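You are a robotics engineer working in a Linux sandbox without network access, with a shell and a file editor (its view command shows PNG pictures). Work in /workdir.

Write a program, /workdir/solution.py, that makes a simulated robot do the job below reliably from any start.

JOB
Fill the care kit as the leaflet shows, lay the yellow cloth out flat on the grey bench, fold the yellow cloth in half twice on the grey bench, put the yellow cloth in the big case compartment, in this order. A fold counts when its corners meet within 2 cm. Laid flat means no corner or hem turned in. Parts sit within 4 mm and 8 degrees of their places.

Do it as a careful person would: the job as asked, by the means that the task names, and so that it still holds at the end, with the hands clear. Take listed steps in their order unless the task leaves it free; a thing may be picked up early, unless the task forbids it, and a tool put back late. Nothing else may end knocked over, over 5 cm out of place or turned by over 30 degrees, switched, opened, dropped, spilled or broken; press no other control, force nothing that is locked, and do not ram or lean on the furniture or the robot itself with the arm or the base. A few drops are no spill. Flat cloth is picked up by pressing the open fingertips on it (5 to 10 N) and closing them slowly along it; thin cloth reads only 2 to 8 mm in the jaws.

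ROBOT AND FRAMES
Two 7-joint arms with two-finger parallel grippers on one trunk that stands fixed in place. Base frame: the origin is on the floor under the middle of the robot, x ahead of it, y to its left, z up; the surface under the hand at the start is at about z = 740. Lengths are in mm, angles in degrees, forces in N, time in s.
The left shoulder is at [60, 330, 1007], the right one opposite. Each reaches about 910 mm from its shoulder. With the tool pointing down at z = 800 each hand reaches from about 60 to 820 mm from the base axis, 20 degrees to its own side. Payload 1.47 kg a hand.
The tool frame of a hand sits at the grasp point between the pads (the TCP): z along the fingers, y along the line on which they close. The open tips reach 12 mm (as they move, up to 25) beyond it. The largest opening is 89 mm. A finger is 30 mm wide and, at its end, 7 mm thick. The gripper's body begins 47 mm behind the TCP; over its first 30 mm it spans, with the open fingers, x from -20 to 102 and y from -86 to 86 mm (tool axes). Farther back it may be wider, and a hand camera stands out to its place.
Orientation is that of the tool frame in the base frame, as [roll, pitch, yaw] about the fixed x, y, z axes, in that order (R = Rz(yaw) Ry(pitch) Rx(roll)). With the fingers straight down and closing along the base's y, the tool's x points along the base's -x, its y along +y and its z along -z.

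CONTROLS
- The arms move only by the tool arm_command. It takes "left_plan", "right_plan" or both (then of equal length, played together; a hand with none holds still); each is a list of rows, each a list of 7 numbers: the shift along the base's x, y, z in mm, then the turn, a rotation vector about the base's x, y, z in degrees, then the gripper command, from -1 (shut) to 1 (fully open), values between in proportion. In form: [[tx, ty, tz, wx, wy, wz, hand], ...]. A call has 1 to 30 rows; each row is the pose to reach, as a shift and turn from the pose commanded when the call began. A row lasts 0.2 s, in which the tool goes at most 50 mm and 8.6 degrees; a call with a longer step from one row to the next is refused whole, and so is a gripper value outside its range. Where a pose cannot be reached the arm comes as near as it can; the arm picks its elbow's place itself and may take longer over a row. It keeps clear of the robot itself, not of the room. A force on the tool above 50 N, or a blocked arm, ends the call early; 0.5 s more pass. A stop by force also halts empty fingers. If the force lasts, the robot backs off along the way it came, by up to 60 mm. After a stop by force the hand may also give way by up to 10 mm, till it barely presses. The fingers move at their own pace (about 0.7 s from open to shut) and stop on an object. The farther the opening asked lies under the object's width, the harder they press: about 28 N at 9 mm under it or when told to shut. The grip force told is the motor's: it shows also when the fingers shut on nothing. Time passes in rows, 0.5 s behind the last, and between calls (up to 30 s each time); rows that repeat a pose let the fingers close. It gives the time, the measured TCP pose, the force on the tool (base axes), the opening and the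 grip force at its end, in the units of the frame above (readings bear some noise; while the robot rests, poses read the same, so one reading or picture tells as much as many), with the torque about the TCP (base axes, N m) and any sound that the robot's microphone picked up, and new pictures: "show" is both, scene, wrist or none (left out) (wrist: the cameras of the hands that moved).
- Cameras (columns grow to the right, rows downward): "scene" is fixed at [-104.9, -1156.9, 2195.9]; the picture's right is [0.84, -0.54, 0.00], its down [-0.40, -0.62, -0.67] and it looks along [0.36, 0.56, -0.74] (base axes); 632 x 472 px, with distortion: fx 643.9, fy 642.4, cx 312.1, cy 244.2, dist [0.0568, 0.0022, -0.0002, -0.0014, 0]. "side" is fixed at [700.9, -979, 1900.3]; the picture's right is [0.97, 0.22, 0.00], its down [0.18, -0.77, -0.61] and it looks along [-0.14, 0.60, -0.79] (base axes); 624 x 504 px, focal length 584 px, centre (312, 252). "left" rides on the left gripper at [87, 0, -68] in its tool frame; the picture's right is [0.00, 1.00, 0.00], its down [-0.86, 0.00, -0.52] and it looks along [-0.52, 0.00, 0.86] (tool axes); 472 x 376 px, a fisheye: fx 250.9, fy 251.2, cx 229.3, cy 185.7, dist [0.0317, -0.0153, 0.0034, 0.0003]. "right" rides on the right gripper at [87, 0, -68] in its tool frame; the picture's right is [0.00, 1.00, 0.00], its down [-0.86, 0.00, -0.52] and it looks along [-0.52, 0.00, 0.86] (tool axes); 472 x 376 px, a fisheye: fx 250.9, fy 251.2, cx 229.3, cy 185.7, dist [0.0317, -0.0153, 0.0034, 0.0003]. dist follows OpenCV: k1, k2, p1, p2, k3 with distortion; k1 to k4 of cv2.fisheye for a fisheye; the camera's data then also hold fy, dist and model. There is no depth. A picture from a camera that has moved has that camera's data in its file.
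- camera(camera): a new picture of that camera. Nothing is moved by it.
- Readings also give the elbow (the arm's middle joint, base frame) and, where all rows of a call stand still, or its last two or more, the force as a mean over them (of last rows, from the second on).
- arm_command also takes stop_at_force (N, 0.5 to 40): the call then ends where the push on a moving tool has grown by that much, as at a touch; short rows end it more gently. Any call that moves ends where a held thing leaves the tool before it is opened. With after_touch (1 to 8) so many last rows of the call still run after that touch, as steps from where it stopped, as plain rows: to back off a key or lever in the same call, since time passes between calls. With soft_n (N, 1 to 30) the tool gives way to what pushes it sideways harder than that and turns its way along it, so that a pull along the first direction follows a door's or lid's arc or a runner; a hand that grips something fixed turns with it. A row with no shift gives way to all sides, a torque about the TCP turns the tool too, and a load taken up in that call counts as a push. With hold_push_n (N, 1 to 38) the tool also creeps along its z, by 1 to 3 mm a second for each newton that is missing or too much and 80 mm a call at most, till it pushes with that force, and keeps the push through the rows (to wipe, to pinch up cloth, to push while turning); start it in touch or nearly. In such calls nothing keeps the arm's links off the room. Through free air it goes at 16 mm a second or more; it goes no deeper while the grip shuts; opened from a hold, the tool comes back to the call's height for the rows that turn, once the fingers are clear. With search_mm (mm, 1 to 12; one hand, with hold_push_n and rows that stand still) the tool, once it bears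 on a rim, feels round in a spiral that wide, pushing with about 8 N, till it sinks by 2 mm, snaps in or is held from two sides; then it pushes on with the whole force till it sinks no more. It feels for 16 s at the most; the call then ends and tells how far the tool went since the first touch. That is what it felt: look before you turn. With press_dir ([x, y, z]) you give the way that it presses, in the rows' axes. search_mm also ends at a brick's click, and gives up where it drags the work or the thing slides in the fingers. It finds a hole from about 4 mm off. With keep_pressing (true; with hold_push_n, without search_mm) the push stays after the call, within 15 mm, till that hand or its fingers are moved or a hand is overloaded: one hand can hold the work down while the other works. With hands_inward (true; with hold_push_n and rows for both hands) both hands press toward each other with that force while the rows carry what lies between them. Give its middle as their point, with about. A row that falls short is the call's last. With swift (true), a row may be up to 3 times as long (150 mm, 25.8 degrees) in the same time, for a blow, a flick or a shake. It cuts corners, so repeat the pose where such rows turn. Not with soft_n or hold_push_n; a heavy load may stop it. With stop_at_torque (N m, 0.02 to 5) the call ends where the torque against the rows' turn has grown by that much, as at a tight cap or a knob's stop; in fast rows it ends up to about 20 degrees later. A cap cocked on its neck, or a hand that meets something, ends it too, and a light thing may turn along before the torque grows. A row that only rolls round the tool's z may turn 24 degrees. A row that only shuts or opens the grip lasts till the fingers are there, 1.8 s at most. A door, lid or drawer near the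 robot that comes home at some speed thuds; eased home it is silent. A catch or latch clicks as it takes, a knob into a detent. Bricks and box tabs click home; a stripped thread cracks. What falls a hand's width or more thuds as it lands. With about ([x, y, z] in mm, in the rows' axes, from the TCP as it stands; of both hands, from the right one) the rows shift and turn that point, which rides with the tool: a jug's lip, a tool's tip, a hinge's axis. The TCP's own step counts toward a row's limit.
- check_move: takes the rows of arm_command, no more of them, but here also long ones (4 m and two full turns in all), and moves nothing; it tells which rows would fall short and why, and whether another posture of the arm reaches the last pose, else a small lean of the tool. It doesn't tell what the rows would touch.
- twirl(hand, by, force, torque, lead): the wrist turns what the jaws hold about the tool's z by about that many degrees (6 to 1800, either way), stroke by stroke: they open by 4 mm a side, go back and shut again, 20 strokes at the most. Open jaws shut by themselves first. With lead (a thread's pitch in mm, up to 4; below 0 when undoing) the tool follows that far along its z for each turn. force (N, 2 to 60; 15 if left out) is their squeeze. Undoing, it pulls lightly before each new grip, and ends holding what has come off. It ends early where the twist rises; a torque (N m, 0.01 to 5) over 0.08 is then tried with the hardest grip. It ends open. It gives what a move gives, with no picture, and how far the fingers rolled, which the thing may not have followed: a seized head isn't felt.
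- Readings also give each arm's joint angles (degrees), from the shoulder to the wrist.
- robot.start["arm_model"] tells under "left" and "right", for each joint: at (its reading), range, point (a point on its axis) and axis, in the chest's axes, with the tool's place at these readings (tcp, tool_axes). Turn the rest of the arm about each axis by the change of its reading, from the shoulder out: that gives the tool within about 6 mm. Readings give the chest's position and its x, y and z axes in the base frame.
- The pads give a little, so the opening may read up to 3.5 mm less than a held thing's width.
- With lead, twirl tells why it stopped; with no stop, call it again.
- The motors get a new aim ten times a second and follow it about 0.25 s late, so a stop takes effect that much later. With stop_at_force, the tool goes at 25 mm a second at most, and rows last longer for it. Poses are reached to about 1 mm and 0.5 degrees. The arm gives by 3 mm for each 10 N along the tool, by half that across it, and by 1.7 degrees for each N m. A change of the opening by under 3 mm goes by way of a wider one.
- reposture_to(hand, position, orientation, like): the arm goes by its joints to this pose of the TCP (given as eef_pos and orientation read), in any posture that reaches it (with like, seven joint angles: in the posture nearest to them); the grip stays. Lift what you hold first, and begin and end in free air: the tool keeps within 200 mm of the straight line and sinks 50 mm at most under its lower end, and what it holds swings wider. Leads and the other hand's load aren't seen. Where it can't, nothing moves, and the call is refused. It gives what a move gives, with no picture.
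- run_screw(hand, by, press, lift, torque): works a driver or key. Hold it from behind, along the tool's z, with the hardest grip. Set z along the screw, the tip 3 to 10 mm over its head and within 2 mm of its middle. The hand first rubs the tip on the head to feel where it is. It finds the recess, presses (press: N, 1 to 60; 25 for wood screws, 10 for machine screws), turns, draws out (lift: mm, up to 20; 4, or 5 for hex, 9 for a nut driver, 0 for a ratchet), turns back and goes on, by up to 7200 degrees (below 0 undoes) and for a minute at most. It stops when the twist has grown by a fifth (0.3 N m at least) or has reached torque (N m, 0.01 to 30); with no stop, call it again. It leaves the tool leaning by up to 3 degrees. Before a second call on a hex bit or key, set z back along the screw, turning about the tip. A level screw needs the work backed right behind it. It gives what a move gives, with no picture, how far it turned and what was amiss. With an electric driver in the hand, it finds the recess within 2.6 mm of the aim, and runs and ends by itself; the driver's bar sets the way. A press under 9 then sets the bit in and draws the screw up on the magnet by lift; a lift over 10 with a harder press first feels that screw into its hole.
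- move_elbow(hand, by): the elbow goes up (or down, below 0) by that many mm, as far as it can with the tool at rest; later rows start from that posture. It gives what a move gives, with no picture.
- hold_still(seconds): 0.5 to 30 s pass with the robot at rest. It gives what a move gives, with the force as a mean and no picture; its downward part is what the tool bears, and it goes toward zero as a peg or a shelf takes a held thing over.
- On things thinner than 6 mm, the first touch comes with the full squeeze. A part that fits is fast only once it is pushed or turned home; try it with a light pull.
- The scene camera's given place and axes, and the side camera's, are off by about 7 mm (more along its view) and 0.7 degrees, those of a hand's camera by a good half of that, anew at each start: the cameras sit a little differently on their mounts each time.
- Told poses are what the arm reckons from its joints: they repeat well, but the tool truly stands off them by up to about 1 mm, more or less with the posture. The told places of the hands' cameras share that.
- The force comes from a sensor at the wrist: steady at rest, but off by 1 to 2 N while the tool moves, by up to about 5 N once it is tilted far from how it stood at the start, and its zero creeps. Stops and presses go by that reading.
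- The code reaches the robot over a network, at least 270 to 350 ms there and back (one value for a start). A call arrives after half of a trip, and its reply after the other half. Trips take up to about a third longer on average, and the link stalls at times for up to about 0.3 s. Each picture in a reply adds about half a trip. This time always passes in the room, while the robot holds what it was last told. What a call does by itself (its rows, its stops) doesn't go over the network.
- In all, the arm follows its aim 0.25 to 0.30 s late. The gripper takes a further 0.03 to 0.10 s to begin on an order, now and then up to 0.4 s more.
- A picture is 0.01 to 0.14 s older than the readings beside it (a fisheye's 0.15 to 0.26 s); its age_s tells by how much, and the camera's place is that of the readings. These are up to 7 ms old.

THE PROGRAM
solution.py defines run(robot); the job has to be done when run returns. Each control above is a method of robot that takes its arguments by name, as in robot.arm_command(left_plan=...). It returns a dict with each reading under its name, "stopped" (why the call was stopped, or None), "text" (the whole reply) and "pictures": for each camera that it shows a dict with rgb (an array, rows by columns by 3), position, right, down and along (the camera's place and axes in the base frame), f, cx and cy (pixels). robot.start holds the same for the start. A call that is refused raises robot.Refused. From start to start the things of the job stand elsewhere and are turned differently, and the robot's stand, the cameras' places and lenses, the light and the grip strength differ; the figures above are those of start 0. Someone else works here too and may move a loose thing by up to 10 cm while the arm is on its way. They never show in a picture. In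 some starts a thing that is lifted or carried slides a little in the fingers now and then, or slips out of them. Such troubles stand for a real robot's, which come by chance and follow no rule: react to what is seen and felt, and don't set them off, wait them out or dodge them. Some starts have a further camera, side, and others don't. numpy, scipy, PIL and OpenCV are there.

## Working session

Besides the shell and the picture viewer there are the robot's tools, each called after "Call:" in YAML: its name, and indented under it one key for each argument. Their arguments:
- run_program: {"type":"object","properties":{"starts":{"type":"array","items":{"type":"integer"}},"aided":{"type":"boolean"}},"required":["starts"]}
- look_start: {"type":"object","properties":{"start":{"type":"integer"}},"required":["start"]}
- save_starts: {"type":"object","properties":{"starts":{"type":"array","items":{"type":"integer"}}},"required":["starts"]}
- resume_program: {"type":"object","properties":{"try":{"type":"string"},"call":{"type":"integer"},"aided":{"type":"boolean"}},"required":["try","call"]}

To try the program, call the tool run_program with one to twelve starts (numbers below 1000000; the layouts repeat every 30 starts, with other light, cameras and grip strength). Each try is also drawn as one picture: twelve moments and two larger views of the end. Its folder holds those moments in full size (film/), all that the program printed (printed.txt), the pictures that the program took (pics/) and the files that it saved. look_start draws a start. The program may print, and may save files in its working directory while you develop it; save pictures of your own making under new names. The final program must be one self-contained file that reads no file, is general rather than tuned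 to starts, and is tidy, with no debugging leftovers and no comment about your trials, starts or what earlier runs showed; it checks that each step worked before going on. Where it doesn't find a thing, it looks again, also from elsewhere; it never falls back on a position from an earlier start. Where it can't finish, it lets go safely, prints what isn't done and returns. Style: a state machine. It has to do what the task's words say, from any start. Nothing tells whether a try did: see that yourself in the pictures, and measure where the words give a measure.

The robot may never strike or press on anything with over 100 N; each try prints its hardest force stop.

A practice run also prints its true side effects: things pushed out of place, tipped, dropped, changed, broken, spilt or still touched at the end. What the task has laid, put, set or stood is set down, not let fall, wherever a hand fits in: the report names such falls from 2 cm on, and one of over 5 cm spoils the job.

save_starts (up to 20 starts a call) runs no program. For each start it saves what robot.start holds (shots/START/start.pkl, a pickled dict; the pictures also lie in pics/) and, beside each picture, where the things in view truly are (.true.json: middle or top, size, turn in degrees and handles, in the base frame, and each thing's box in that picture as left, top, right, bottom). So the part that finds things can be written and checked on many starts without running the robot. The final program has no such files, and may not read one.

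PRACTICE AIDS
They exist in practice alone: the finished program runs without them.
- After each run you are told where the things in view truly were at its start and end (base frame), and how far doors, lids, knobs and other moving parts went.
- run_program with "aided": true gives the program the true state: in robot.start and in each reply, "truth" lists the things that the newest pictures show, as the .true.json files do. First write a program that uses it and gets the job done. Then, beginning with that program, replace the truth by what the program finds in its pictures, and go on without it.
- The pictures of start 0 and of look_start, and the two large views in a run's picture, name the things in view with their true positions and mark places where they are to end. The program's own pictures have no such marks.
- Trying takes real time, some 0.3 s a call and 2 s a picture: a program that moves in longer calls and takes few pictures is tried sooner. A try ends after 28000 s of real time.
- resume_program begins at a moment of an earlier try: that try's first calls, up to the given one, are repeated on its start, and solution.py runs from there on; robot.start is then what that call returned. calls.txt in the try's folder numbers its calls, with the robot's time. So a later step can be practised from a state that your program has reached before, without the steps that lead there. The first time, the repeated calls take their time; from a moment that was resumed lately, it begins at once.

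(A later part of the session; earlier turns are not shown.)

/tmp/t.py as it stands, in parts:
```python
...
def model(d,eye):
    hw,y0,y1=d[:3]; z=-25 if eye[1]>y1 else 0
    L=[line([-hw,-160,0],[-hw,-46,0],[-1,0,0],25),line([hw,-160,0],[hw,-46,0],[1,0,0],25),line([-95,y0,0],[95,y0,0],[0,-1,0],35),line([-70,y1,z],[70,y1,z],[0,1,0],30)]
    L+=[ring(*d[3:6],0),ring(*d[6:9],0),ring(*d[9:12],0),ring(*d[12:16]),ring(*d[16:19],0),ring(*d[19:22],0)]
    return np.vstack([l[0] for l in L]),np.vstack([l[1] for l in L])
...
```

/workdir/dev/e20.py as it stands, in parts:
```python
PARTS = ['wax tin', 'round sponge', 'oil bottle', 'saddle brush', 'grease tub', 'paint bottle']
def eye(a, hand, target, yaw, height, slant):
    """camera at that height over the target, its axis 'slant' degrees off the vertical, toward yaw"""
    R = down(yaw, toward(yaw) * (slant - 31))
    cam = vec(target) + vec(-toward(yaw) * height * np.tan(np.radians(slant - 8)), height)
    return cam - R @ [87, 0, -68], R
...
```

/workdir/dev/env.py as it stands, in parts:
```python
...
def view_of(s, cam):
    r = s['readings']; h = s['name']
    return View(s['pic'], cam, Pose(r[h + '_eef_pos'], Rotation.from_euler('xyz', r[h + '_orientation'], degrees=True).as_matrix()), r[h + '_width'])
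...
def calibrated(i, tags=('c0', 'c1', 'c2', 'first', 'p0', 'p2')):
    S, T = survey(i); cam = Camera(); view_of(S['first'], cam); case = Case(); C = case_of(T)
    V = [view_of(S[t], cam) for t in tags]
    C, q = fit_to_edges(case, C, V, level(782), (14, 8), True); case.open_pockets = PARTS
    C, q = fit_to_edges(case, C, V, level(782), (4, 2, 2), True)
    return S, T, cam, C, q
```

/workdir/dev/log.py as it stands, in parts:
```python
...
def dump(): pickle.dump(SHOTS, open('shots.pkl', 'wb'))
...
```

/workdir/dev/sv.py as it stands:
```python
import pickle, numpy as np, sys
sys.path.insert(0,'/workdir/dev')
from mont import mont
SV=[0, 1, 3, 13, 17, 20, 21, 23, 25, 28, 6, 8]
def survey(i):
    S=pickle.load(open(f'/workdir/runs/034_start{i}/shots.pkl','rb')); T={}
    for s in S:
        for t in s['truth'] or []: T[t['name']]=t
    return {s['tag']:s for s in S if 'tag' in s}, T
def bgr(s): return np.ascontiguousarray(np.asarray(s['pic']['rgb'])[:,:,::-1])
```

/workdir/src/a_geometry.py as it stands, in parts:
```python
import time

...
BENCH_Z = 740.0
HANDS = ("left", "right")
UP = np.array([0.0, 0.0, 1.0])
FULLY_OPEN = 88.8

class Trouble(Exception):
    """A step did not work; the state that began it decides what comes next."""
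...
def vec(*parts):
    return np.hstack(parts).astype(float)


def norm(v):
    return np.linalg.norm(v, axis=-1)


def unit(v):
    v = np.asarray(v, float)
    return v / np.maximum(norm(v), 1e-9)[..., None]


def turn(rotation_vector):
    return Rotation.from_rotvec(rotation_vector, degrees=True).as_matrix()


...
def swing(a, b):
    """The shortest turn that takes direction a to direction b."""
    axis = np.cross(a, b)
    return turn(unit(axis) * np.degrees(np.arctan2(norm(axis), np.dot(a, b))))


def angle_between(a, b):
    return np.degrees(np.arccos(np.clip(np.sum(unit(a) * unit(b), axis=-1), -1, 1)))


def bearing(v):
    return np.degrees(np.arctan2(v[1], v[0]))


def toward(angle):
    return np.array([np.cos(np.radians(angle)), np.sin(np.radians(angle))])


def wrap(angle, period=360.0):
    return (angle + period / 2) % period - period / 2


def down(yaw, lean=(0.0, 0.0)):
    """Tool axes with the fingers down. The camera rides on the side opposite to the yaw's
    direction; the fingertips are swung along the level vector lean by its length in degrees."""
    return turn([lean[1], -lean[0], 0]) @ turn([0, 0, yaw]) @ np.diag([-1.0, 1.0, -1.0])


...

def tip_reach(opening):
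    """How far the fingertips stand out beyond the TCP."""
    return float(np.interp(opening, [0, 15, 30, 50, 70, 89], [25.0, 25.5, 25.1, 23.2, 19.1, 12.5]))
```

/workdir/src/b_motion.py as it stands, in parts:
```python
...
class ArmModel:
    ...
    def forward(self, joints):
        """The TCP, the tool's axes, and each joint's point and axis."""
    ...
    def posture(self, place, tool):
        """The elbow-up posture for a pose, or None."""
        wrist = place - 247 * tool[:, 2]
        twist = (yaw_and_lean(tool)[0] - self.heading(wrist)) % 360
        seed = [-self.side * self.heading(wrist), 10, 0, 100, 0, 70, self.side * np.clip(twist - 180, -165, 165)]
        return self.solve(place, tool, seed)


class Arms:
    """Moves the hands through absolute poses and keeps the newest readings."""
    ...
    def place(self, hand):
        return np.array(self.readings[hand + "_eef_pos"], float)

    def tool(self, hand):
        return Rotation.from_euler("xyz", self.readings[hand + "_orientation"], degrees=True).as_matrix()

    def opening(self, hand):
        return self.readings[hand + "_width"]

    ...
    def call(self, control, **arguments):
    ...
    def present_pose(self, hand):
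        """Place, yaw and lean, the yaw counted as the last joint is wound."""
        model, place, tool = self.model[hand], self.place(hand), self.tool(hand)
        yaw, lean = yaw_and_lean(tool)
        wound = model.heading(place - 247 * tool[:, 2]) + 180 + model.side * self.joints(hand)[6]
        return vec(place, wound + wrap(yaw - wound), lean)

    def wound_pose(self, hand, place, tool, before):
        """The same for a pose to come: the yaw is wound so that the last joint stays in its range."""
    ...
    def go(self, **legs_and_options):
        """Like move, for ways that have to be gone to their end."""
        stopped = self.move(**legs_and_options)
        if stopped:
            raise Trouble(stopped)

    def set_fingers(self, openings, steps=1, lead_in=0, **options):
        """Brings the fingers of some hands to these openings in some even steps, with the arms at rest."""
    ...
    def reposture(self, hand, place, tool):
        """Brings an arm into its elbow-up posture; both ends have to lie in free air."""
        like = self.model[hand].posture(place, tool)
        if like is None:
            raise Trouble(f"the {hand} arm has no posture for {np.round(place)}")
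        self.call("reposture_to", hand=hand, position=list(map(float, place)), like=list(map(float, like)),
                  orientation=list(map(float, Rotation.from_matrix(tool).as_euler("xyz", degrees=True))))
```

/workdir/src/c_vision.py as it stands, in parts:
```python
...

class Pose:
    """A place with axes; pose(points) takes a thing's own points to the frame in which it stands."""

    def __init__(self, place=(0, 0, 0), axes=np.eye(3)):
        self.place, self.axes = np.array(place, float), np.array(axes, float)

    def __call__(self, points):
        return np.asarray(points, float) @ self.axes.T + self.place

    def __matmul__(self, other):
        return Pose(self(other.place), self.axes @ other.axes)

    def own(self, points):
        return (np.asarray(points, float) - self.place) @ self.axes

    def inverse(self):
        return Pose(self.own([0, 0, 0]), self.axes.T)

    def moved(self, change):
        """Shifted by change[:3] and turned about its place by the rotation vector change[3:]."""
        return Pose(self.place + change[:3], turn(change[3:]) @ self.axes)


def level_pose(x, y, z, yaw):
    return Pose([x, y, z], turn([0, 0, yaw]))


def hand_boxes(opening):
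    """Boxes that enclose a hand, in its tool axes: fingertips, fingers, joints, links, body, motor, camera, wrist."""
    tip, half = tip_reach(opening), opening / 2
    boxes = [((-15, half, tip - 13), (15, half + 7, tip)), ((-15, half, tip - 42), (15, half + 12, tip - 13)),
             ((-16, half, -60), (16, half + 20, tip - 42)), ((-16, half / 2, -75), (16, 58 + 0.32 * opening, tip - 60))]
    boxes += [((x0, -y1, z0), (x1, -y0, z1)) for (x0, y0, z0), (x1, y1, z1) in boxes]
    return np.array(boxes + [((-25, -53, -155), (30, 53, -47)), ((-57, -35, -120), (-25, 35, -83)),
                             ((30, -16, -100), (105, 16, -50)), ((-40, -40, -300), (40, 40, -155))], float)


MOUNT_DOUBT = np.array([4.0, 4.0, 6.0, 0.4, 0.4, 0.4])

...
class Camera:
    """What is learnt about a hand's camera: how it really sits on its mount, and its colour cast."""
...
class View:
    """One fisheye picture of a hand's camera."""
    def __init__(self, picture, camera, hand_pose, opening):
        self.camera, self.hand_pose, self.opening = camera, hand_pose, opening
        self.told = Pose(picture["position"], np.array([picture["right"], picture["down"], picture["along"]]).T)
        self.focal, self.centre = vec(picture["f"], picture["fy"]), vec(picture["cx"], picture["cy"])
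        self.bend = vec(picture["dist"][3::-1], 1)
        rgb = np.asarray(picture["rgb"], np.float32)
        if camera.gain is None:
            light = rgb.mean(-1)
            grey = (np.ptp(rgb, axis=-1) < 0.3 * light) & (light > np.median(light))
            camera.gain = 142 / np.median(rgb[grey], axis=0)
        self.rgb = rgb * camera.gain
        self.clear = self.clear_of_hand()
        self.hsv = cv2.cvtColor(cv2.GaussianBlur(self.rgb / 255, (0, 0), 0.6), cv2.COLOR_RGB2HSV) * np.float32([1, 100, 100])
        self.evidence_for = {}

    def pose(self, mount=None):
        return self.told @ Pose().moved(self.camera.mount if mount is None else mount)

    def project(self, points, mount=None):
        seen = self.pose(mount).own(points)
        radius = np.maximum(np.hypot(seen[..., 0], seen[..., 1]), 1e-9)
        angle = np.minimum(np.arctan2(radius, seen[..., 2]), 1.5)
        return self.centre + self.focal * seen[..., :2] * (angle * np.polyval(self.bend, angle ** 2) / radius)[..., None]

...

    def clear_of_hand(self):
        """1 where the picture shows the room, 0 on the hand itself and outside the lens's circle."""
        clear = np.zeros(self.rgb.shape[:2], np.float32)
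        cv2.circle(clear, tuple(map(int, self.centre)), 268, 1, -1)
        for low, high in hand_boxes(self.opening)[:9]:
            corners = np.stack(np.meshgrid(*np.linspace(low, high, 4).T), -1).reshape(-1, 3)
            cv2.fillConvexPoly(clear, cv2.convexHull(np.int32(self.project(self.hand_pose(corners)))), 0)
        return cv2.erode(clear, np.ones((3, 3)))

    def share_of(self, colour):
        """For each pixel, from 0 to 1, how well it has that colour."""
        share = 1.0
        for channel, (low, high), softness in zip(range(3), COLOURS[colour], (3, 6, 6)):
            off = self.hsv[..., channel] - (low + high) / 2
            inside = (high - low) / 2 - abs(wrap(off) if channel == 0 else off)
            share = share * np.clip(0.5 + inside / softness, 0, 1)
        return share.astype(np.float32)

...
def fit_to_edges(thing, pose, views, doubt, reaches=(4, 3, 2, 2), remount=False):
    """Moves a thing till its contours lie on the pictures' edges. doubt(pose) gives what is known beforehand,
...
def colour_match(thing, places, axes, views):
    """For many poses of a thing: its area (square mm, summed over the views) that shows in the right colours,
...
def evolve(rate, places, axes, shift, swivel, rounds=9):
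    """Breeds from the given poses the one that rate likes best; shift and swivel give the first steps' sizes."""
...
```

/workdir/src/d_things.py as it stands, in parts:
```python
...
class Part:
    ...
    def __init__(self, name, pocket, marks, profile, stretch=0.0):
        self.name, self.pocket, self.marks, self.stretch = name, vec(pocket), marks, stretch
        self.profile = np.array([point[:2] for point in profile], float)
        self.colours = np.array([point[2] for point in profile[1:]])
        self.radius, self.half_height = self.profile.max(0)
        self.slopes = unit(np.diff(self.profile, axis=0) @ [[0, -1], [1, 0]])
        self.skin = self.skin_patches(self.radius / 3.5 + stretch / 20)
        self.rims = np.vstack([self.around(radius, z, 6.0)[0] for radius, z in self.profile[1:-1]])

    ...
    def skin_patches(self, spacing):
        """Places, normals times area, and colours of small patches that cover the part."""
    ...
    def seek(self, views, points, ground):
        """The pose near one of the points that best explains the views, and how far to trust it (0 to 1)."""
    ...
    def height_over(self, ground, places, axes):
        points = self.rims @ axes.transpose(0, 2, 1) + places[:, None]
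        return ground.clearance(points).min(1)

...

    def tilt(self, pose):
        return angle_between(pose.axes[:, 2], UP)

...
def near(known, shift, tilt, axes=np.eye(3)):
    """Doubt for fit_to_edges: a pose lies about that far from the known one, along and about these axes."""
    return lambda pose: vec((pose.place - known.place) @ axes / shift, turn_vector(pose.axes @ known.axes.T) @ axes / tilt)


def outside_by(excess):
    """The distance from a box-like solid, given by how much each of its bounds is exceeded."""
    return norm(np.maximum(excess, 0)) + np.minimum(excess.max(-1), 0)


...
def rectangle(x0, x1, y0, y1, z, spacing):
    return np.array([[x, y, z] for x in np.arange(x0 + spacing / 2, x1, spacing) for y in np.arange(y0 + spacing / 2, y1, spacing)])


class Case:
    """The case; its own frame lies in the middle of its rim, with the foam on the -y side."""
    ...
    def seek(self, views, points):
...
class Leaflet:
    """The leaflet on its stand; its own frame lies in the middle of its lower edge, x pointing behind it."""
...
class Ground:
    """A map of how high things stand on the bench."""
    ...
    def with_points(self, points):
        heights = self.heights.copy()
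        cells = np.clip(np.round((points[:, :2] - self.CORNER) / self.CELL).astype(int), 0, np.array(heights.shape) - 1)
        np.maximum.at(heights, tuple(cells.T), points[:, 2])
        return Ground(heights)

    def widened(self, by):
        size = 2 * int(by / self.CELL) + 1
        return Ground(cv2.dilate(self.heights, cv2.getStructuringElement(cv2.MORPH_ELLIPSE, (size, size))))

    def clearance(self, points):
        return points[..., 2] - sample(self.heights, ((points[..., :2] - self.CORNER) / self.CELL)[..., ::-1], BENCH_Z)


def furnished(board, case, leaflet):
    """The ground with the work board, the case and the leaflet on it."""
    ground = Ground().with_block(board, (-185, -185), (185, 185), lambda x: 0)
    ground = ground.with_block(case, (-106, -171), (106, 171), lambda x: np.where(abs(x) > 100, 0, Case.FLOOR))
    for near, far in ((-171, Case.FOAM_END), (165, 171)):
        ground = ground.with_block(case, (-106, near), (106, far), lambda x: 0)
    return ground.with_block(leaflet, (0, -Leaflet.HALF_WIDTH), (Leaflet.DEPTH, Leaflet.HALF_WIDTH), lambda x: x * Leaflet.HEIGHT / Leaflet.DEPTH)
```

```bash
cd /workdir; python3 - <<'EOF'
import re
p='src/c_vision.py'; s=open(p).read()
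s=s.replace('''    boxes += [((x0, -y1, z0), (x1, -y0, z1)) for (x0, y0, z0), (x1, y1, z1) in boxes]
''','''    boxes = [box for (x0, y0, z0), (x1, y1, z1) in boxes for box in (((x0, y0, z0), (x1, y1, z1)), ((x0, -y1, z0), (x1, -y0, z1)))]
''')
s=s.replace('''        self.clear = self.clear_of_hand()
        self.hsv = cv2.cvtColor(cv2.GaussianBlur(self.rgb / 255, (0, 0), 0.6), cv2.COLOR_RGB2HSV) * np.float32([1, 100, 100])
        self.evidence_for = {}
''','''        self.hsv = cv2.cvtColor(cv2.GaussianBlur(self.rgb / 255, (0, 0), 0.6), cv2.COLOR_RGB2HSV) * np.float32([1, 100, 100])
        self.clear = cv2.circle(np.zeros(rgb.shape[:2], np.float32), tuple(map(int, self.centre)), 267, 1, -1)
        self.evidence_for = {}
        for box in hand_boxes(opening)[:9]:
            self.hide(hand_pose(surface([box], 20)))
''')
a=s.index('    def clear_of_hand(self):'); b=s.index('    def share_of(self')
s=s[:a]+'''    def hide(self, points):
        """Marks what lies behind a body with these points as out of sight: clear is 0 there, elsewhere 1."""
        outline = cv2.convexHull(np.int32(np.round(self.project(points))))
        cv2.polylines(cv2.fillConvexPoly(self.clear, outline, 0), [outline], True, 0, 2)
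        self.evidence_for = {}

'''+s[b:]
s=s.replace('''MOUNT_DOUBT =''','''def surface(boxes, spacing):
    """Points all over the faces of some boxes."""
    points = []
    for low, high in boxes:
        grid = np.stack(np.meshgrid(*(np.linspace(a, b, int((b - a) / spacing) + 2) for a, b in zip(low, high))), -1).reshape(-1, 3)
        points.append(grid[((grid == low) | (grid == high)).any(1)])
    return np.vstack(points)


MOUNT_DOUBT =''')
open(p,'w').write(s)
EOF
cat > src/e_grips.py <<'EOF'


# --------------------------------------------------------------------- grips

def hand_points(*openings):
    """Points all over a hand at these openings, in its tool axes: those of the fingers, and the others."""
    fingers = surface([box for opening in openings for box in hand_boxes(opening)[:4]], 8)
    return fingers, surface(hand_boxes(max(openings))[4:], 22)


def gap_between(one, one_opening, other, other_opening):
    """How far apart two hands are at these poses."""
    points = other.own(one(np.vstack(hand_points(one_opening))))[:, None]
    low, high = hand_boxes(other_opening).transpose(1, 0, 2)
    return outside_by(np.maximum(low - points, points - high)).min()


class Room:
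    """Tells where a hand fits in among the things on the bench, and where its arm reaches."""

    def __init__(self, ground, model):
        self.ground, self.model = ground, model
        self.tight, self.snug, self.wide = (ground.widened(by) for by in (2, 6, 12))

    def cost(self, places, axes, openings, steepest):
        """What speaks against each of many tool poses; infinite where one is impossible."""
        tilt = angle_between(axes[:, :, 2], -UP)
        wrist = places - 247 * axes[:, :, 2] - self.model.shoulder
        twist = abs(wrap(bearing(-axes[:, :, 0].T) - bearing(wrist.T)))
        cost = (tilt / 30) ** 2 + np.maximum(norm(wrist) - 660, 0) / 30 + np.maximum(70 - twist, 0) / 60
        cost[(tilt > steepest + 0.5) | (norm(wrist) > 715)] = np.inf
        left = np.isfinite(cost)
        fingers, others = (points @ axes[left].transpose(0, 2, 1) + places[left, None] for points in hand_points(*openings))
        on_the_way = others - 45 * axes[left, None, :, 2]
        for ground, points, least, penalty in ((self.tight, fingers, 1.0, np.inf), (self.snug, fingers, 1.0, 1.0),
                                               (self.wide, fingers, 1.0, 0.3), (self.wide, fingers, 3.0, 0.3),
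                                               (self.snug, others, 4.0, np.inf), (self.wide, others, 10.0, 0.7),
                                               (self.snug, on_the_way, 4.0, np.inf)):
            cost[left] += np.where(ground.clearance(points).min(1, initial=np.inf) < least, penalty, 0)
        return cost

    def reaches(self, pose):
        """Whether the arm can take that pose, with its links clear of everything."""
        joints = self.model.posture(pose.place, pose.axes)
        if joints is None:
            return False
        elbow, forearm, wrist = self.model.forward(joints)[2][3:6]
        links = np.vstack([np.linspace(elbow, forearm, 8), np.linspace(forearm, wrist, 4)])
        return self.wide.clearance(links[:, None] + 50 * np.vstack([np.eye(3), -np.eye(3)])).min() > 10


def grips_on(part):
    """Ways to hold a part across its width: the tool's pose in the part's frame, and what speaks against it."""
    radii, heights = part.profile[1:-1].T
    widest = [z for z in np.arange(heights[0], heights[-1]) if np.interp(z, heights, radii) > part.radius - 1.2]
    tip, grips = tip_reach(2 * part.radius), []
    for pitch, rise, depth, slide in product(range(-90, 91, 15), (4, 14, 19, 28), (1, 8), (0, -22, 22) if part.stretch else (0,)):
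        axes = turn([0, pitch, 0]) @ down(0)
        fingertips = vec(slide + depth * axes[0, 2], 0, rise + 15 * abs(axes[0, 2]) - part.half_height)
        grip = Pose(fingertips - tip * axes[:, 2], axes)
        line = grip.own([[slide, 0, z] for z in widest])
        contact = np.sum((abs(line[:, 0]) < 15) & (line[:, 2] < tip) & (line[:, 2] > tip - 35))
        if contact >= 8 and grip.own(part.rims)[:, 2].min() > -41 and (pitch or depth == 1):
            grips.append((grip, max(20 - contact, 0) / 10 + abs(slide) / 30 + (pitch != 0) * (8 - depth) / 14))
    return grips


def turned_ways(part, pose):
    """The poses that cannot be told from this one, as the part is round or alike at both ends."""
    if not part.stretch:
        pose = pose @ level_pose(0, 0, 0, bearing(pose.axes[2]))
    return [pose @ level_pose(0, 0, 0, spin) for spin in range(0, 360, 180 if part.stretch else 15)]


def backed_off(pose, height):
    """The pose from which a hand comes in along its fingers, with its TCP at least at that height."""
    return pose @ Pose([0, 0, min((height - pose.place[2]) / pose.axes[2, 2], -65)])


class Move:
    """A plan to take a part from where it is to a goal."""

    def __init__(self, grip, opening, start, goal):
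        self.grip, self.opening, self.start, self.goal = grip, opening, start, goal


def plan_move(part, starts, goals, room, steepest):
    """The best Move from any of the starts to any of the goals, with the tool leaning there by no more
    than steepest; None if there is none."""
    grips, width = grips_on(part), 2 * part.radius
    openings = (width + 14, width + 7)

    def costs(poses, opening, limit):
        tools = [pose @ grip for grip, _ in grips for pose in poses]
        places, axes = np.array([tool.place for tool in tools]), np.array([tool.axes for tool in tools])
        return room.cost(places, axes, (opening, width), limit).reshape(len(grips), -1)

    taking = np.stack([costs(starts, openings[0], 48), costs(starts, openings[1], 48) + 1], -1)
    leaving = costs(goals, openings[1], steepest) + np.c_[[cost for _, cost in grips]]
    for _ in range(120):
        k = np.argmin(taking.min((1, 2)) + leaving.min(1))
        (start, opening), goal = divmod(np.argmin(taking[k]), 2), np.argmin(leaving[k])
        take, leave = starts[start] @ grips[k][0], goals[goal] @ grips[k][0]
        if not np.isfinite(taking[k, start, opening] + leaving[k, goal]):
            break
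        if not (room.reaches(take) and room.reaches(backed_off(take, HOVER_Z))):
            taking[k, start] = np.inf
        elif not (room.reaches(leave) and room.reaches(leave.moved(vec(70 * UP, 0, 0, 0)))):
            leaving[k, goal] = np.inf
        else:
            return Move(grips[k][0], openings[opening], starts[start], goals[goal])
    return None
EOF
sed -i 's/^import time$/import time\nfrom itertools import product/; s/^FULLY_OPEN = 88.8/FULLY_OPEN = 88.8\nHOVER_Z = BENCH_Z + 140/' src/a_geometry.py
cat > /tmp/t1.py <<'EOF'
exec(open('/workdir/dev/env.py').read())
import pickle
OUT={}
for i in SV:
    S,T,cam,C,q=calibrated(i)
    V=[view_of(S[t],cam) for t in ('first','p0','p1','p2','p3')]
    L,_=Leaflet().seek(V, C@Pose([330,0,-42]))
    ground=furnished(C@Pose([72,0,-30]),C,L)
    pts=C(np.mgrid[-130:380:7,-330:330:7,-34:50:12].reshape(3,-1).T); pts=pts[ground.clearance(pts)>4]
    W={p.name:p.seek(V,pts,ground)[0] for p in PARTS}
    OUT[i]=dict(case=(C.place,C.axes),leaflet=(L.place,L.axes),parts={k:(v.place,v.axes) for k,v in W.items()},mount=cam.mount)
    print(i,q,[int(p.tilt(W[p.name])) for p in PARTS],[T[p.name]['tilt'] for p in PARTS])
pickle.dump(OUT,open('/workdir/dev/found.pkl','wb'))
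EOF
OMP_NUM_THREADS=1 python3 /tmp/t1.py
```

```text
0 0.9129065363110843 [11, 24, 0, 178, 1, 1] [17, 21, 0, 180, 0, 0]
1 0.8532691101103809 [2, 32, 55, 2, 3, 1] [0, 33, 56, 0, 0, 0]
3 0.806385111451934 [2, 2, 0, 7, 90, 0] [0, 0, 0, 0, 89, 0]
13 0.8423882489039645 [1, 3, 0, 5, 2, 92] [0, 0, 0, 0, 0, 90]
17 0.9154344798750755 [1, 33, 90, 3, 1, 1] [0, 31, 90, 0, 0, 0]
20 0.8580244436540349 [3, 179, 90, 89, 0, 0] [0, 0, 90, 90, 0, 0]
21 0.9187569725986988 [3, 2, 90, 1, 0, 1] [0, 0, 90, 0, 0, 0]
23 0.8268825444151282 [5, 0, 0, 82, 0, 93] [0, 0, 0, 83, 0, 90]
25 0.8960790897874169 [5, 2, 0, 0, 1, 93] [0, 0, 0, 0, 0, 90]
28 0.8926753062792337 [9, 1, 0, 0, 90, 0] [15, 0, 0, 0, 89, 0]
6 0.8763533783217763 [3, 1, 0, 1, 0, 0] [0, 0, 0, 0, 0, 0]
8 0.9195063733715293 [0, 2, 0, 3, 21, 1] [0, 0, 0, 0, 22, 0]
```

```bash
cd /workdir; python3 - <<'EOF'
p='src/e_grips.py'; s=open(p).read()
s=s.replace("cost = (tilt / 30) ** 2 +","cost = 2.5 * (tilt / steepest) ** 2 +")
a=s.index('def grips_on(part):'); b=s.index('def turned_ways')
s=s[:a]+'''def grips_on(part):
    """Ways to hold a part across its width: the tool's pose in the part's frame, and what speaks against it."""
    radii, heights = part.profile[1:-1].T
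    widest = [z for z in np.arange(heights[0], heights[-1]) if np.interp(z, heights, radii) > part.radius - 1.2]
    tip, grips = tip_reach(2 * part.radius), []
    for pitch, rise, depth, slide in product(range(-90, 91, 15), (4, 14, 19, 28), (1, 8), (0, -22, 22) if part.stretch else (0,)):
        axes = turn([0, pitch, 0]) @ down(0)
        fingertips = vec(slide + depth * axes[0, 2], 0, rise + 15 * abs(axes[0, 2]) - part.half_height)
        grip = Pose(fingertips - tip * axes[:, 2], axes)
        line = grip.own([[slide, 0, z] for z in widest])
        contact = np.sum((abs(line[:, 0]) < 15) & (line[:, 2] < tip) & (line[:, 2] > tip - 35))
        if contact >= 8 and grip.own(part.rims)[:, 2].min() > -41 and (pitch or depth == 1):
            grips.append((grip, max(20 - contact, 0) / 10 + abs(slide) / 30 + (pitch != 0) * (8 - depth) / 14))
    return grips


def end_grips_on(part, rolls):
    """Ways to hold a long part near one end, from the sides that these turns about its length bring up."""
    grips = []
    for roll, pitch, slide in product(rolls, (0, 15, 30), (-END_GRIP, END_GRIP)):
        axes = turn([roll, 0, 0]) @ turn([0, pitch * np.sign(slide), 0]) @ down(0)
        grips.append((Pose(vec(slide, 0, 0) - 21 * axes[:, 2], axes), pitch / 30))
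    return grips


def width_in(part, grip):
    return np.ptp(grip.own(part.rims)[:, 1])


'''+s[b:]
a=s.index('class Move:')
s=s[:a]+'''@dataclass
class Move:
    """A plan to take a part from where it is to a goal."""
    part: Part
    grip: Pose
    opening: float
    start: Pose
    goal: Pose


def plan_move(part, grips, pose, goals, room, steepest):
    """The best Move of a part to any of the goals, with the tool leaning there by no more than steepest;
    None if there is none."""
    if not goals:
        return None
    starts, width = turned_ways(part, pose), width_in(part, grips[0][0])
    openings = (width + 14, width + 7)

    def costs(poses, opening, limit):
        tools = [pose @ grip for grip, _ in grips for pose in poses]
        places, axes = np.array([tool.place for tool in tools]), np.array([tool.axes for tool in tools])
        return room.cost(places, axes, (opening, width), limit).reshape(len(grips), -1)

    taking = np.stack([costs(starts, openings[0], 48), costs(starts, openings[1], 48) + 1], -1)
    if np.isinf(taking).all():
        return None
    leaving = costs(goals, openings[1], steepest) + np.c_[[cost for _, cost in grips]]
    for _ in range(120):
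        k = np.argmin(taking.min((1, 2)) + leaving.min(1))
        (start, opening), goal = divmod(np.argmin(taking[k]), 2), np.argmin(leaving[k])
        take, leave = starts[start] @ grips[k][0], goals[goal] @ grips[k][0]
        if not np.isfinite(taking[k, start, opening] + leaving[k, goal]):
            break
        if not (room.reaches(take) and room.reaches(backed_off(take, HOVER_Z))):
            taking[k, start] = np.inf
        elif not (room.reaches(leave) and room.reaches(leave.raised(70))):
            leaving[k, goal] = np.inf
        else:
            return Move(part, grips[k][0], openings[opening], starts[start], goals[goal])
    return None
'''
s=s.replace('''grips

def hand_points''','''grips

END_GRIP = 28.0


def hand_points''')
open(p,'w').write(s)

p='src/c_vision.py'; s=open(p).read()
a=s.index('class Pose:'); b=s.index('def hand_boxes')
pose=s[a:b]; s=s[:a]+s[b:]; open(p,'w').write(s)
pose=pose.replace('''    def moved(self, change):''','''    def raised(self, by):
        return Pose(self.place + by * UP, self.axes)

    def moved(self, change):''').replace('''    def own(self''','''    def __iter__(self):
        return iter((self.place, self.axes))

    def own(self''')
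p='src/a_geometry.py'; s=open(p).read()
s=s.replace('def tip_reach',pose+'def tip_reach').replace('from itertools','from collections import Counter\nfrom dataclasses import dataclass\nfrom itertools'); open(p,'w').write(s)
p='src/b_motion.py'; s=open(p).read()
s=s.replace('''    def opening(self, hand):''','''    def pose(self, hand):
        return Pose(self.place(hand), self.tool(hand))

    def opening(self, hand):''')
open(p,'w').write(s)
EOF
cat > src/g_worker.py <<'EOF'


# -------------------------------------------------------------------- worker

def eye(target, yaw, height, slant):
    """The tool pose from which a hand's camera sees a target from that height, slanting along the yaw."""
    axes = down(yaw, toward(yaw) * (slant - 31))
    camera = vec(target) + vec(-toward(yaw) * height * np.tan(np.radians(slant - 8)), height)
    return Pose(camera - axes @ [87, 0, -68], axes)


PARKED = {"left": Pose([400, 330, 1050], down(270)), "right": Pose([400, -400, 1050], down(90))}


class Worker:
    """What the robot knows of the bench, and the ways of looking and moving that all states share."""

    def __init__(self, robot):
        self.arms = Arms(robot)
        self.cameras = {hand: Camera() for hand in HANDS}
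        self.case = self.board = self.leaflet = None
        self.furniture = Ground()
        self.loose = {}
        self.seated = []
        self.move = self.in_hand = None

    def standing(self):
        """The parts that are not in a hand, with their poses."""
        return {**self.loose, **{part: self.case @ part.seat() for part in self.seated}}

    def room(self, hand="right", without=None):
        ground = self.furniture
        for part, pose in self.standing().items():
            if part is not without:
                ground = ground.with_points(pose(part.shell))
        return Room(ground, self.arms.model[hand])

    def view(self, hand):
        picture = self.arms.call("camera", camera=hand)["pictures"][hand]
        return View(picture, self.cameras[hand], self.arms.pose(hand), self.arms.opening(hand))

    def look(self, hand, poses):
        """Views from those of the poses that the arm reaches."""
        views, room = [], self.room(hand)
        for pose in poses:
            if room.reaches(pose):
                self.travel(hand, pose, room)
                views.append(self.view(hand))
        return views

    def travel(self, hand, goal, room=None):
        """Goes to a pose, rising on the way as far as the hand and its load need to clear everything."""
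        arms, ground = self.arms, (room or self.room(hand)).wide
        points = np.vstack(hand_points(arms.opening(hand), arms.asked[hand]))
        if self.in_hand and self.in_hand[0] == hand:
            points = np.vstack([points, self.in_hand[1](self.move.part.rims)])
        first = arms.present_pose(hand)
        change = arms.wound_pose(hand, *goal, first) - first
        count = int(max(norm(change[:3]) / 30, (abs(change[3]) + norm(change[4:])) / 7.5)) + 2
        poses = [Pose(pose[:3], down(pose[3], pose[4:])) for pose in np.linspace(first, first + change, count)]
        lack = np.array([14 - ground.clearance(pose(points)).min() for pose in poses])
        lifts = np.max(lack - 25 * np.maximum(abs(np.arange(count) - np.c_[:count]) - 1, 0), 1, initial=0)
        arms.go(**{hand: [pose.raised(lift) for pose, lift in zip(poses, lifts)][int(lifts[0] == 0):] + [goal]})

    def feel_along(self, hand, goal, force=4.0, step=2.5):
        """Goes slowly to a pose, or till the hand meets something; returns how far it then is from it."""
        self.arms.move(**{hand: [goal]}, step=step, stop_at_force=force)
        return norm(self.arms.place(hand) - goal.place)

    def back_off(self, hand, by):
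        self.arms.go(**{hand: [self.arms.pose(hand) @ Pose([0, 0, -by])]}, step=20)

    def rise(self, hand, by):
        self.arms.go(**{hand: [self.arms.pose(hand).raised(by)]}, step=20)
EOF
cat > src/h_kit.py <<'EOF'


# ------------------------------------------------------- states: the care kit

class KitStates(Worker):
    """Each state does one step, checks it and returns the next state."""
    FREE_SPOTS = [(x, y) for y in (-270, 260, -345) for x in (-30, 50)]
    HANDOVER = vec(430, 0, 930)

    def get_ready(self):
        self.arms.go(left=[(PARKED["left"].place, None)])
        for hand in HANDS:
            self.arms.reposture(hand, *PARKED[hand])
        return self.find_case

    def find_case(self):
        """Finds the case, then measures it from several sides, which also tells how the camera sits."""
        shape = Case()
        for y in (-360, -120, -560, 100):
            views = self.look("right", [eye((470, y, 760), 90, 400, 20)])
            case, score = shape.seek(views, rectangle(150, 800, y - 350, y + 350, 765, 10))
            if score > 0.45:
                break
        else:
            raise Trouble("the case is not in sight")
        yaw = bearing(case.axes[:, 0])
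        views += self.look("right", [eye(case([0, -100, 0]), yaw + side, 230 if self.in_hand else 190, 25) for side in (90, 180, 270)])
        on_rim = near(case, [50, 50, 0.05], [0.03, 0.03, 20])
        case, _ = fit_to_edges(shape, case, views, on_rim, (14, 8), remount=True)
        self.case = case
        for view in views:
            self.hide_parts(view)
        shape.open_pockets = [part for part in PARTS if part not in self.seated]
        self.case, share = fit_to_edges(shape, case, views, on_rim, (4, 2, 2), remount=True)
        if share < 0.45:
            raise Trouble("the case could not be measured")
        self.board = self.board or self.case @ Pose([72, 0, -30])
        if self.leaflet:
            self.furniture = furnished(self.board, self.case, self.leaflet)
        return self.seat_part if self.in_hand else self.find_parts

    def hide_parts(self, view):
        for part in self.seated:
            view.hide((self.case @ part.seat())(part.rims[part.rims[:, 2] > 6 - part.half_height]))
        if self.in_hand:
            view.hide((view.hand_pose @ self.in_hand[1])(self.move.part.rims))

    def find_parts(self):
        """Looks over the board for the parts that are not seated, and farther afield for any that is missing."""
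        self.arms.asked["right"] = FULLY_OPEN
        wanted, found, views = [part for part in PARTS if part not in self.seated], {}, []
        for spots in ([(128, 110), (128, -110)], [(-70, 200), (-70, -220)], [(200, 280), (200, -300)]):
            targets = [self.board(vec(spot, 8)) for spot in spots]
            sights = [eye(target, 290, 290, 30) for target in targets] + [eye(target, 70, 290, 30) for target in targets[::-1]]
            views += self.look("right", sights)
            self.leaflet = self.leaflet or Leaflet().seek(views, self.board @ Pose([258, 0, -12]))[0]
            self.furniture = furnished(self.board, self.case, self.leaflet)
            points = self.board(np.mgrid[-220:380:7, -440:440:7, -4:80:12].reshape(3, -1).T)
            points = points[self.furniture.clearance(points) > 4]
            for part in wanted:
                if part not in found:
                    pose, trust = part.seek(views, points, self.furniture)
                    if trust > 0.45:
                        found[part] = part.settled(pose, self.furniture)
            self.loose = found
            if len(found) == len(wanted):
                break
        return self.choose_move

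    def choose_move(self):
        """Plans for the next part of the leaflet: into its pocket if that can be done in one go,
        else to a better place or stance; if no grip fits, a neighbour is moved away."""
        due = next((part for part in PARTS if part not in self.seated), None)
        if due is None:
            return self.check_kit
        if due not in self.loose:
            raise Trouble(f"the {due.name} is not in sight")
        room, pose = self.room(without=due), self.loose[due]
        self.move = plan_move(due, grips_on(due), pose, turned_ways(due, self.case @ due.seat()), room, 30)
        if self.move:
            self.seat_in_case, self.carry_on = self.case.inverse() @ self.move.goal, self.seat_part
            return self.take_part
        for part in sorted(self.loose, key=lambda other: norm(self.loose[other].place - pose.place))[:3]:
            self.move, self.carry_on = self.plan_detour(part)
            if self.move:
                return self.take_part
        raise Trouble(f"no grip fits the {due.name}")

    def free_stances(self, part, room, stances, spots=FREE_SPOTS):
        """The part with these axes on the first two free spots of the bench."""
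        places = [vec(self.board(vec(x - 72, y, 0))[:2], BENCH_Z) for x, y in spots]
        places = [place for place in places if room.ground.clearance(place + rectangle(-60, 60, -60, 60, 1, 6)).min() > 0]
        return [Pose(place - UP * (part.rims @ axes[2]).min(), axes) for place in places[:2] for axes in stances]

    def plan_detour(self, part):
        """A move that leaves a part upright on a free spot, or at least nearer to that, and the state that ends it."""
        room, pose = self.room(without=part), self.loose[part]
        upright = turn(np.outer(range(0, 360, 15), UP))
        if part.stretch and part.tilt(pose) > 55:
            rolls, roll = ((90, -90), -45) if part.tilt(pose) < 135 else ((180,), -135)
            goals = [Pose(self.HANDOVER, turn([0, 0, yaw]) @ turn([roll, 0, 0])) for yaw in (0, -30, 30)]
            goals = [way for goal in goals for way in turned_ways(part, goal)]
            return plan_move(part, end_grips_on(part, rolls), pose, goals, room, 55), self.hand_over
        lying = [axes @ turn([0, pitch, 0]) for axes in upright[::2] for pitch in (90, -90)]
        for stances in (upright, lying)[:1 if part.stretch else 2]:
            move = plan_move(part, grips_on(part), pose, self.free_stances(part, room, stances), room, 75)
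            if move:
                return move, self.set_aside
        return None, None

    def take_part(self):
        """Checks from close by that the part is still there, grips it and lifts it."""
        arms, move, part = self.arms, self.move, self.move.part
        arms.asked["right"] = move.opening
        self.travel("right", backed_off(move.start @ move.grip, HOVER_Z))
        view = self.view("right")
        pose, share = fit_to_edges(part, move.start, [view], part.resting_doubt(move.start, self.furniture))
        if part.trust(pose, [view], share) < 0.4:
            raise Trouble(f"the {part.name} is no longer where it was seen")
        grasp = pose @ move.grip
        depth = tip_reach(move.opening) - move.grip.own(part.rims)[:, 2].min()
        arms.go(right=[backed_off(grasp, HOVER_Z - 15), grasp @ Pose([0, 0, -depth - 6])], step=20)
        if self.feel_along("right", grasp, step=4) > 4:
            raise Trouble(f"the fingers met something above the {part.name}")
        self.grip_part("right", pose)
        del self.loose[part]
        arms.go(right=[arms.pose("right").raised(8) @ Pose([0, 0, -25])], step=10)
        return self.carry_on

    def grip_part(self, hand, pose):
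        """Shuts the fingers on the part at that pose, which brings it to their middle."""
        part, tool = self.move.part, self.arms.pose(hand)
        self.arms.set_fingers({hand: 0}, steps=1)
        if not -7 < self.arms.opening(hand) - width_in(part, pose.inverse() @ tool) < 3:
            raise Trouble(f"the fingers did not close on the {part.name}")
        held = tool.inverse() @ pose
        self.in_hand = hand, Pose(held.place * [1, 0, 1], held.axes)

    def see_load(self, view):
        """Measures how the part sits in the fingers, where it may have slid."""
        (hand, held), part, tool = self.in_hand, self.move.part, view.hand_pose
        fits = []
        for start in (tool @ held, None):
            start = start or tool @ evolve(
                lambda places, axes: colour_match(part, tool(places), tool.axes @ axes, [view]),
                np.tile(held.place, (30, 1)), np.tile(held.axes, (30, 1, 1)), [5, 0, 5], [0, 10, 0])
            pose, share = fit_to_edges(part, start, [view], near(start, [3, 0.3, 3], [0.5, 6, 1], tool.axes))
            fits.append((part.trust(pose, [view], share), pose))
            if fits[-1][0] > 0.6:
                break
        trust, pose = max(fits, key=lambda fit: fit[0])
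        if trust > 0.3:
            self.in_hand = hand, tool.inverse() @ pose

    def holding(self, pose):
        """The tool's pose that gives the part in hand this pose."""
        return pose @ self.in_hand[1].inverse()

    def seat_part(self):
        """Lines the part up over its pocket by sight, and feels it down to the pocket's floor."""
        arms, part, shape = self.arms, self.move.part, Case()
        shape.open_pockets = [other for other in PARTS if other not in self.seated]
        self.travel("right", self.holding(self.case @ self.seat_in_case).raised(30))
        view = self.view("right")
        self.see_load(view)
        self.hide_parts(view)
        case, share = fit_to_edges(shape, self.case, [view], near(self.case, [4, 4, 0.05], [0.03, 0.03, 0.7]), (6, 3, 2))
        if share < 0.4:
            self.rise("right", 50)
            return self.find_case
        self.case = case
        home = self.holding(self.case @ self.seat_in_case)
        arms.go(right=[home.raised(22), home.raised(16)], step=10)
        self.feel_along("right", home.raised(-1.5), step=2)
        if arms.place("right")[2] > home.place[2] + 7:
            arms.call("arm_command", right_plan=[[0] * 6 + [-1]] * 3, hold_push_n=6, search_mm=4, press_dir=[0, 0, -1])
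        if arms.place("right")[2] > home.place[2] + 7:
            self.rise("right", 15)
            return self.seat_part
        self.release("right")
        self.seated.append(part)
        if not self.sits_right(part, [self.view("right")]):
            return self.check_kit
        return self.choose_move

    def release(self, hand):
        part, held = self.move.part, self.in_hand[1]
        pose = self.arms.pose(hand) @ held
        self.arms.set_fingers({hand: width_in(part, held.inverse()) + 7})
        self.in_hand = None
        self.rise(hand, 70)
        return pose

    def sits_right(self, part, views):
        seat = self.case @ part.seat()
        pose, share = fit_to_edges(part, seat, views, near(seat, 1.5, 2))
        return part.trust(pose, views, share) > 0.35 and norm(pose.place - seat.place) < 3.5 and part.tilt(pose) < 6

    def put_down(self, hand, goal):
        """Lowers the part in hand till it stands, and lets go of it."""
        self.travel(hand, self.holding(goal).raised(30))
        if hand == "right":
            self.see_load(self.view(hand))
        self.arms.go(**{hand: [self.holding(goal).raised(8)]}, step=10)
        self.feel_along(hand, self.holding(goal).raised(-8), step=2)
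        self.loose[self.move.part] = self.move.part.settled(self.release(hand), self.furniture)

    def set_aside(self):
        self.put_down("right", self.move.goal)
        return self.choose_move

    def hand_over(self):
        """Passes the brush to the left hand, which sets it down a quarter turn nearer to upright."""
        arms, part = self.arms, self.move.part
        self.travel("right", self.holding(self.move.goal))
        self.see_load(self.view("right"))
        right = arms.pose("right")
        pose = right @ self.in_hand[1]
        length = pose.axes[:, 0] * np.sign(pose.axes[0, 0])
        fingers = max(np.vstack([pose.axes.T[1:], -pose.axes.T[1:]]), key=lambda side: side @ [0, -1, -1])
        end = pose.place - length * END_GRIP * np.sign((right.place - pose.place) @ length)
        left = Pose(end - 21 * fingers, np.c_[length, np.cross(fingers, length), fingers])
        held, room = left.inverse() @ pose, self.room("left")
        stances = [down(yaw) @ held.axes for yaw in (225, 270)]
        goals = self.free_stances(part, room, stances, [spot for spot in self.FREE_SPOTS if spot[1] > 0] + [(130, 330)])
        arms.asked["left"] = width_in(part, held.inverse()) + 16
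        if not goals or gap_between(left, arms.asked["left"], right, arms.opening("right")) < 1:
            raise Trouble("there is no room to pass the brush over")
        self.travel("left", left @ Pose([0, 0, -110]))
        arms.go(left=[left @ Pose([0, 0, -28])], step=20)
        if self.feel_along("left", left, step=4) > 4:
            self.back_off("left", 100)
            raise Trouble("the left hand met something at the brush")
        self.grip_part("left", pose)
        arms.set_fingers({"right": arms.opening("right") + 14})
        self.back_off("right", 100)
        self.travel("right", PARKED["right"])
        self.put_down("left", goals[0])
        self.travel("left", PARKED["left"])
        return self.choose_move

    def check_kit(self):
        """Looks into the case from two sides; a part that does not sit in its pocket is looked for again."""
        self.arms.asked["right"] = FULLY_OPEN
        yaw = bearing(self.case.axes[:, 0])
        views = self.look("right", [eye(self.case([0, -100, 0]), yaw + side, 220, 25) for side in (90, 180)])
        count, self.seated = len(self.seated), [part for part in self.seated if self.sits_right(part, views)]
        if len(self.seated) < count:
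            return self.find_case
        return self.choose_move if count < len(PARTS) else self.find_cloth
EOF
python3 - <<'EOF'
p='/workdir/src/d_things.py'; s=open(p).read()
s=s.replace('''        self.rims = np.vstack''','''        self.shell = self.skin_patches(1.5)[0]
        self.rims = np.vstack''')
s=s.replace('''    def tilt(self, pose):''','''    def settled(self, pose, ground):
        """The pose made exactly level, if it nearly is and the ground under it lets it be so."""
        if self.alike_when_flipped and self.tilt(pose) > 90:
            pose = pose @ Pose(axes=turn([180, 0, 0]))
        quarter = min((0, 90, 180), key=lambda tilt: abs(tilt - self.tilt(pose)))
        up = {0: UP, 180: -UP, 90: unit(pose.axes[2] * [1 - bool(self.stretch), 1, 0])}[quarter]
        level = Pose(pose.place, swing(pose.axes @ up, UP) @ pose.axes)
        level = level.raised(-self.height_over(ground, level.place[None], level.axes[None])[0])
        below = level(self.skin[0][self.skin[0] @ up < (self.skin[0] @ up).min() + 1.5])
        borne = np.mean(ground.clearance(below) < 2.5)
        return level if angle_between(pose.axes @ up, UP) < 9 and borne > 0.6 else pose

    def resting_doubt(self, pose, ground):
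        """Doubt for fit_to_edges about a part that was seen at rest before."""
        level = abs(pose.axes[2]).max() > 0.9999 or abs(pose.axes[2, 2]) < 0.001
        return near(pose, [3, 3, 0.2], [0.2, 0.2, 4]) if level else near(pose, [2, 2, 1], 4)

    def tilt(self, pose):''')
s=s.replace('''        self.radius, self.half''','''        self.alike_when_flipped = len(set(self.colours)) == 1
        self.radius, self.half''')
s=s.replace('def resting_doubt(self, pose, ground):','def resting_doubt(self, pose):')
open(p,'w').write(s)
p='/workdir/src/h_kit.py'; s=open(p).read()
s=s.replace('part.resting_doubt(move.start, self.furniture)','part.resting_doubt(move.start)')
open(p,'w').write(s)
EOF
```

```text
(no output)
```

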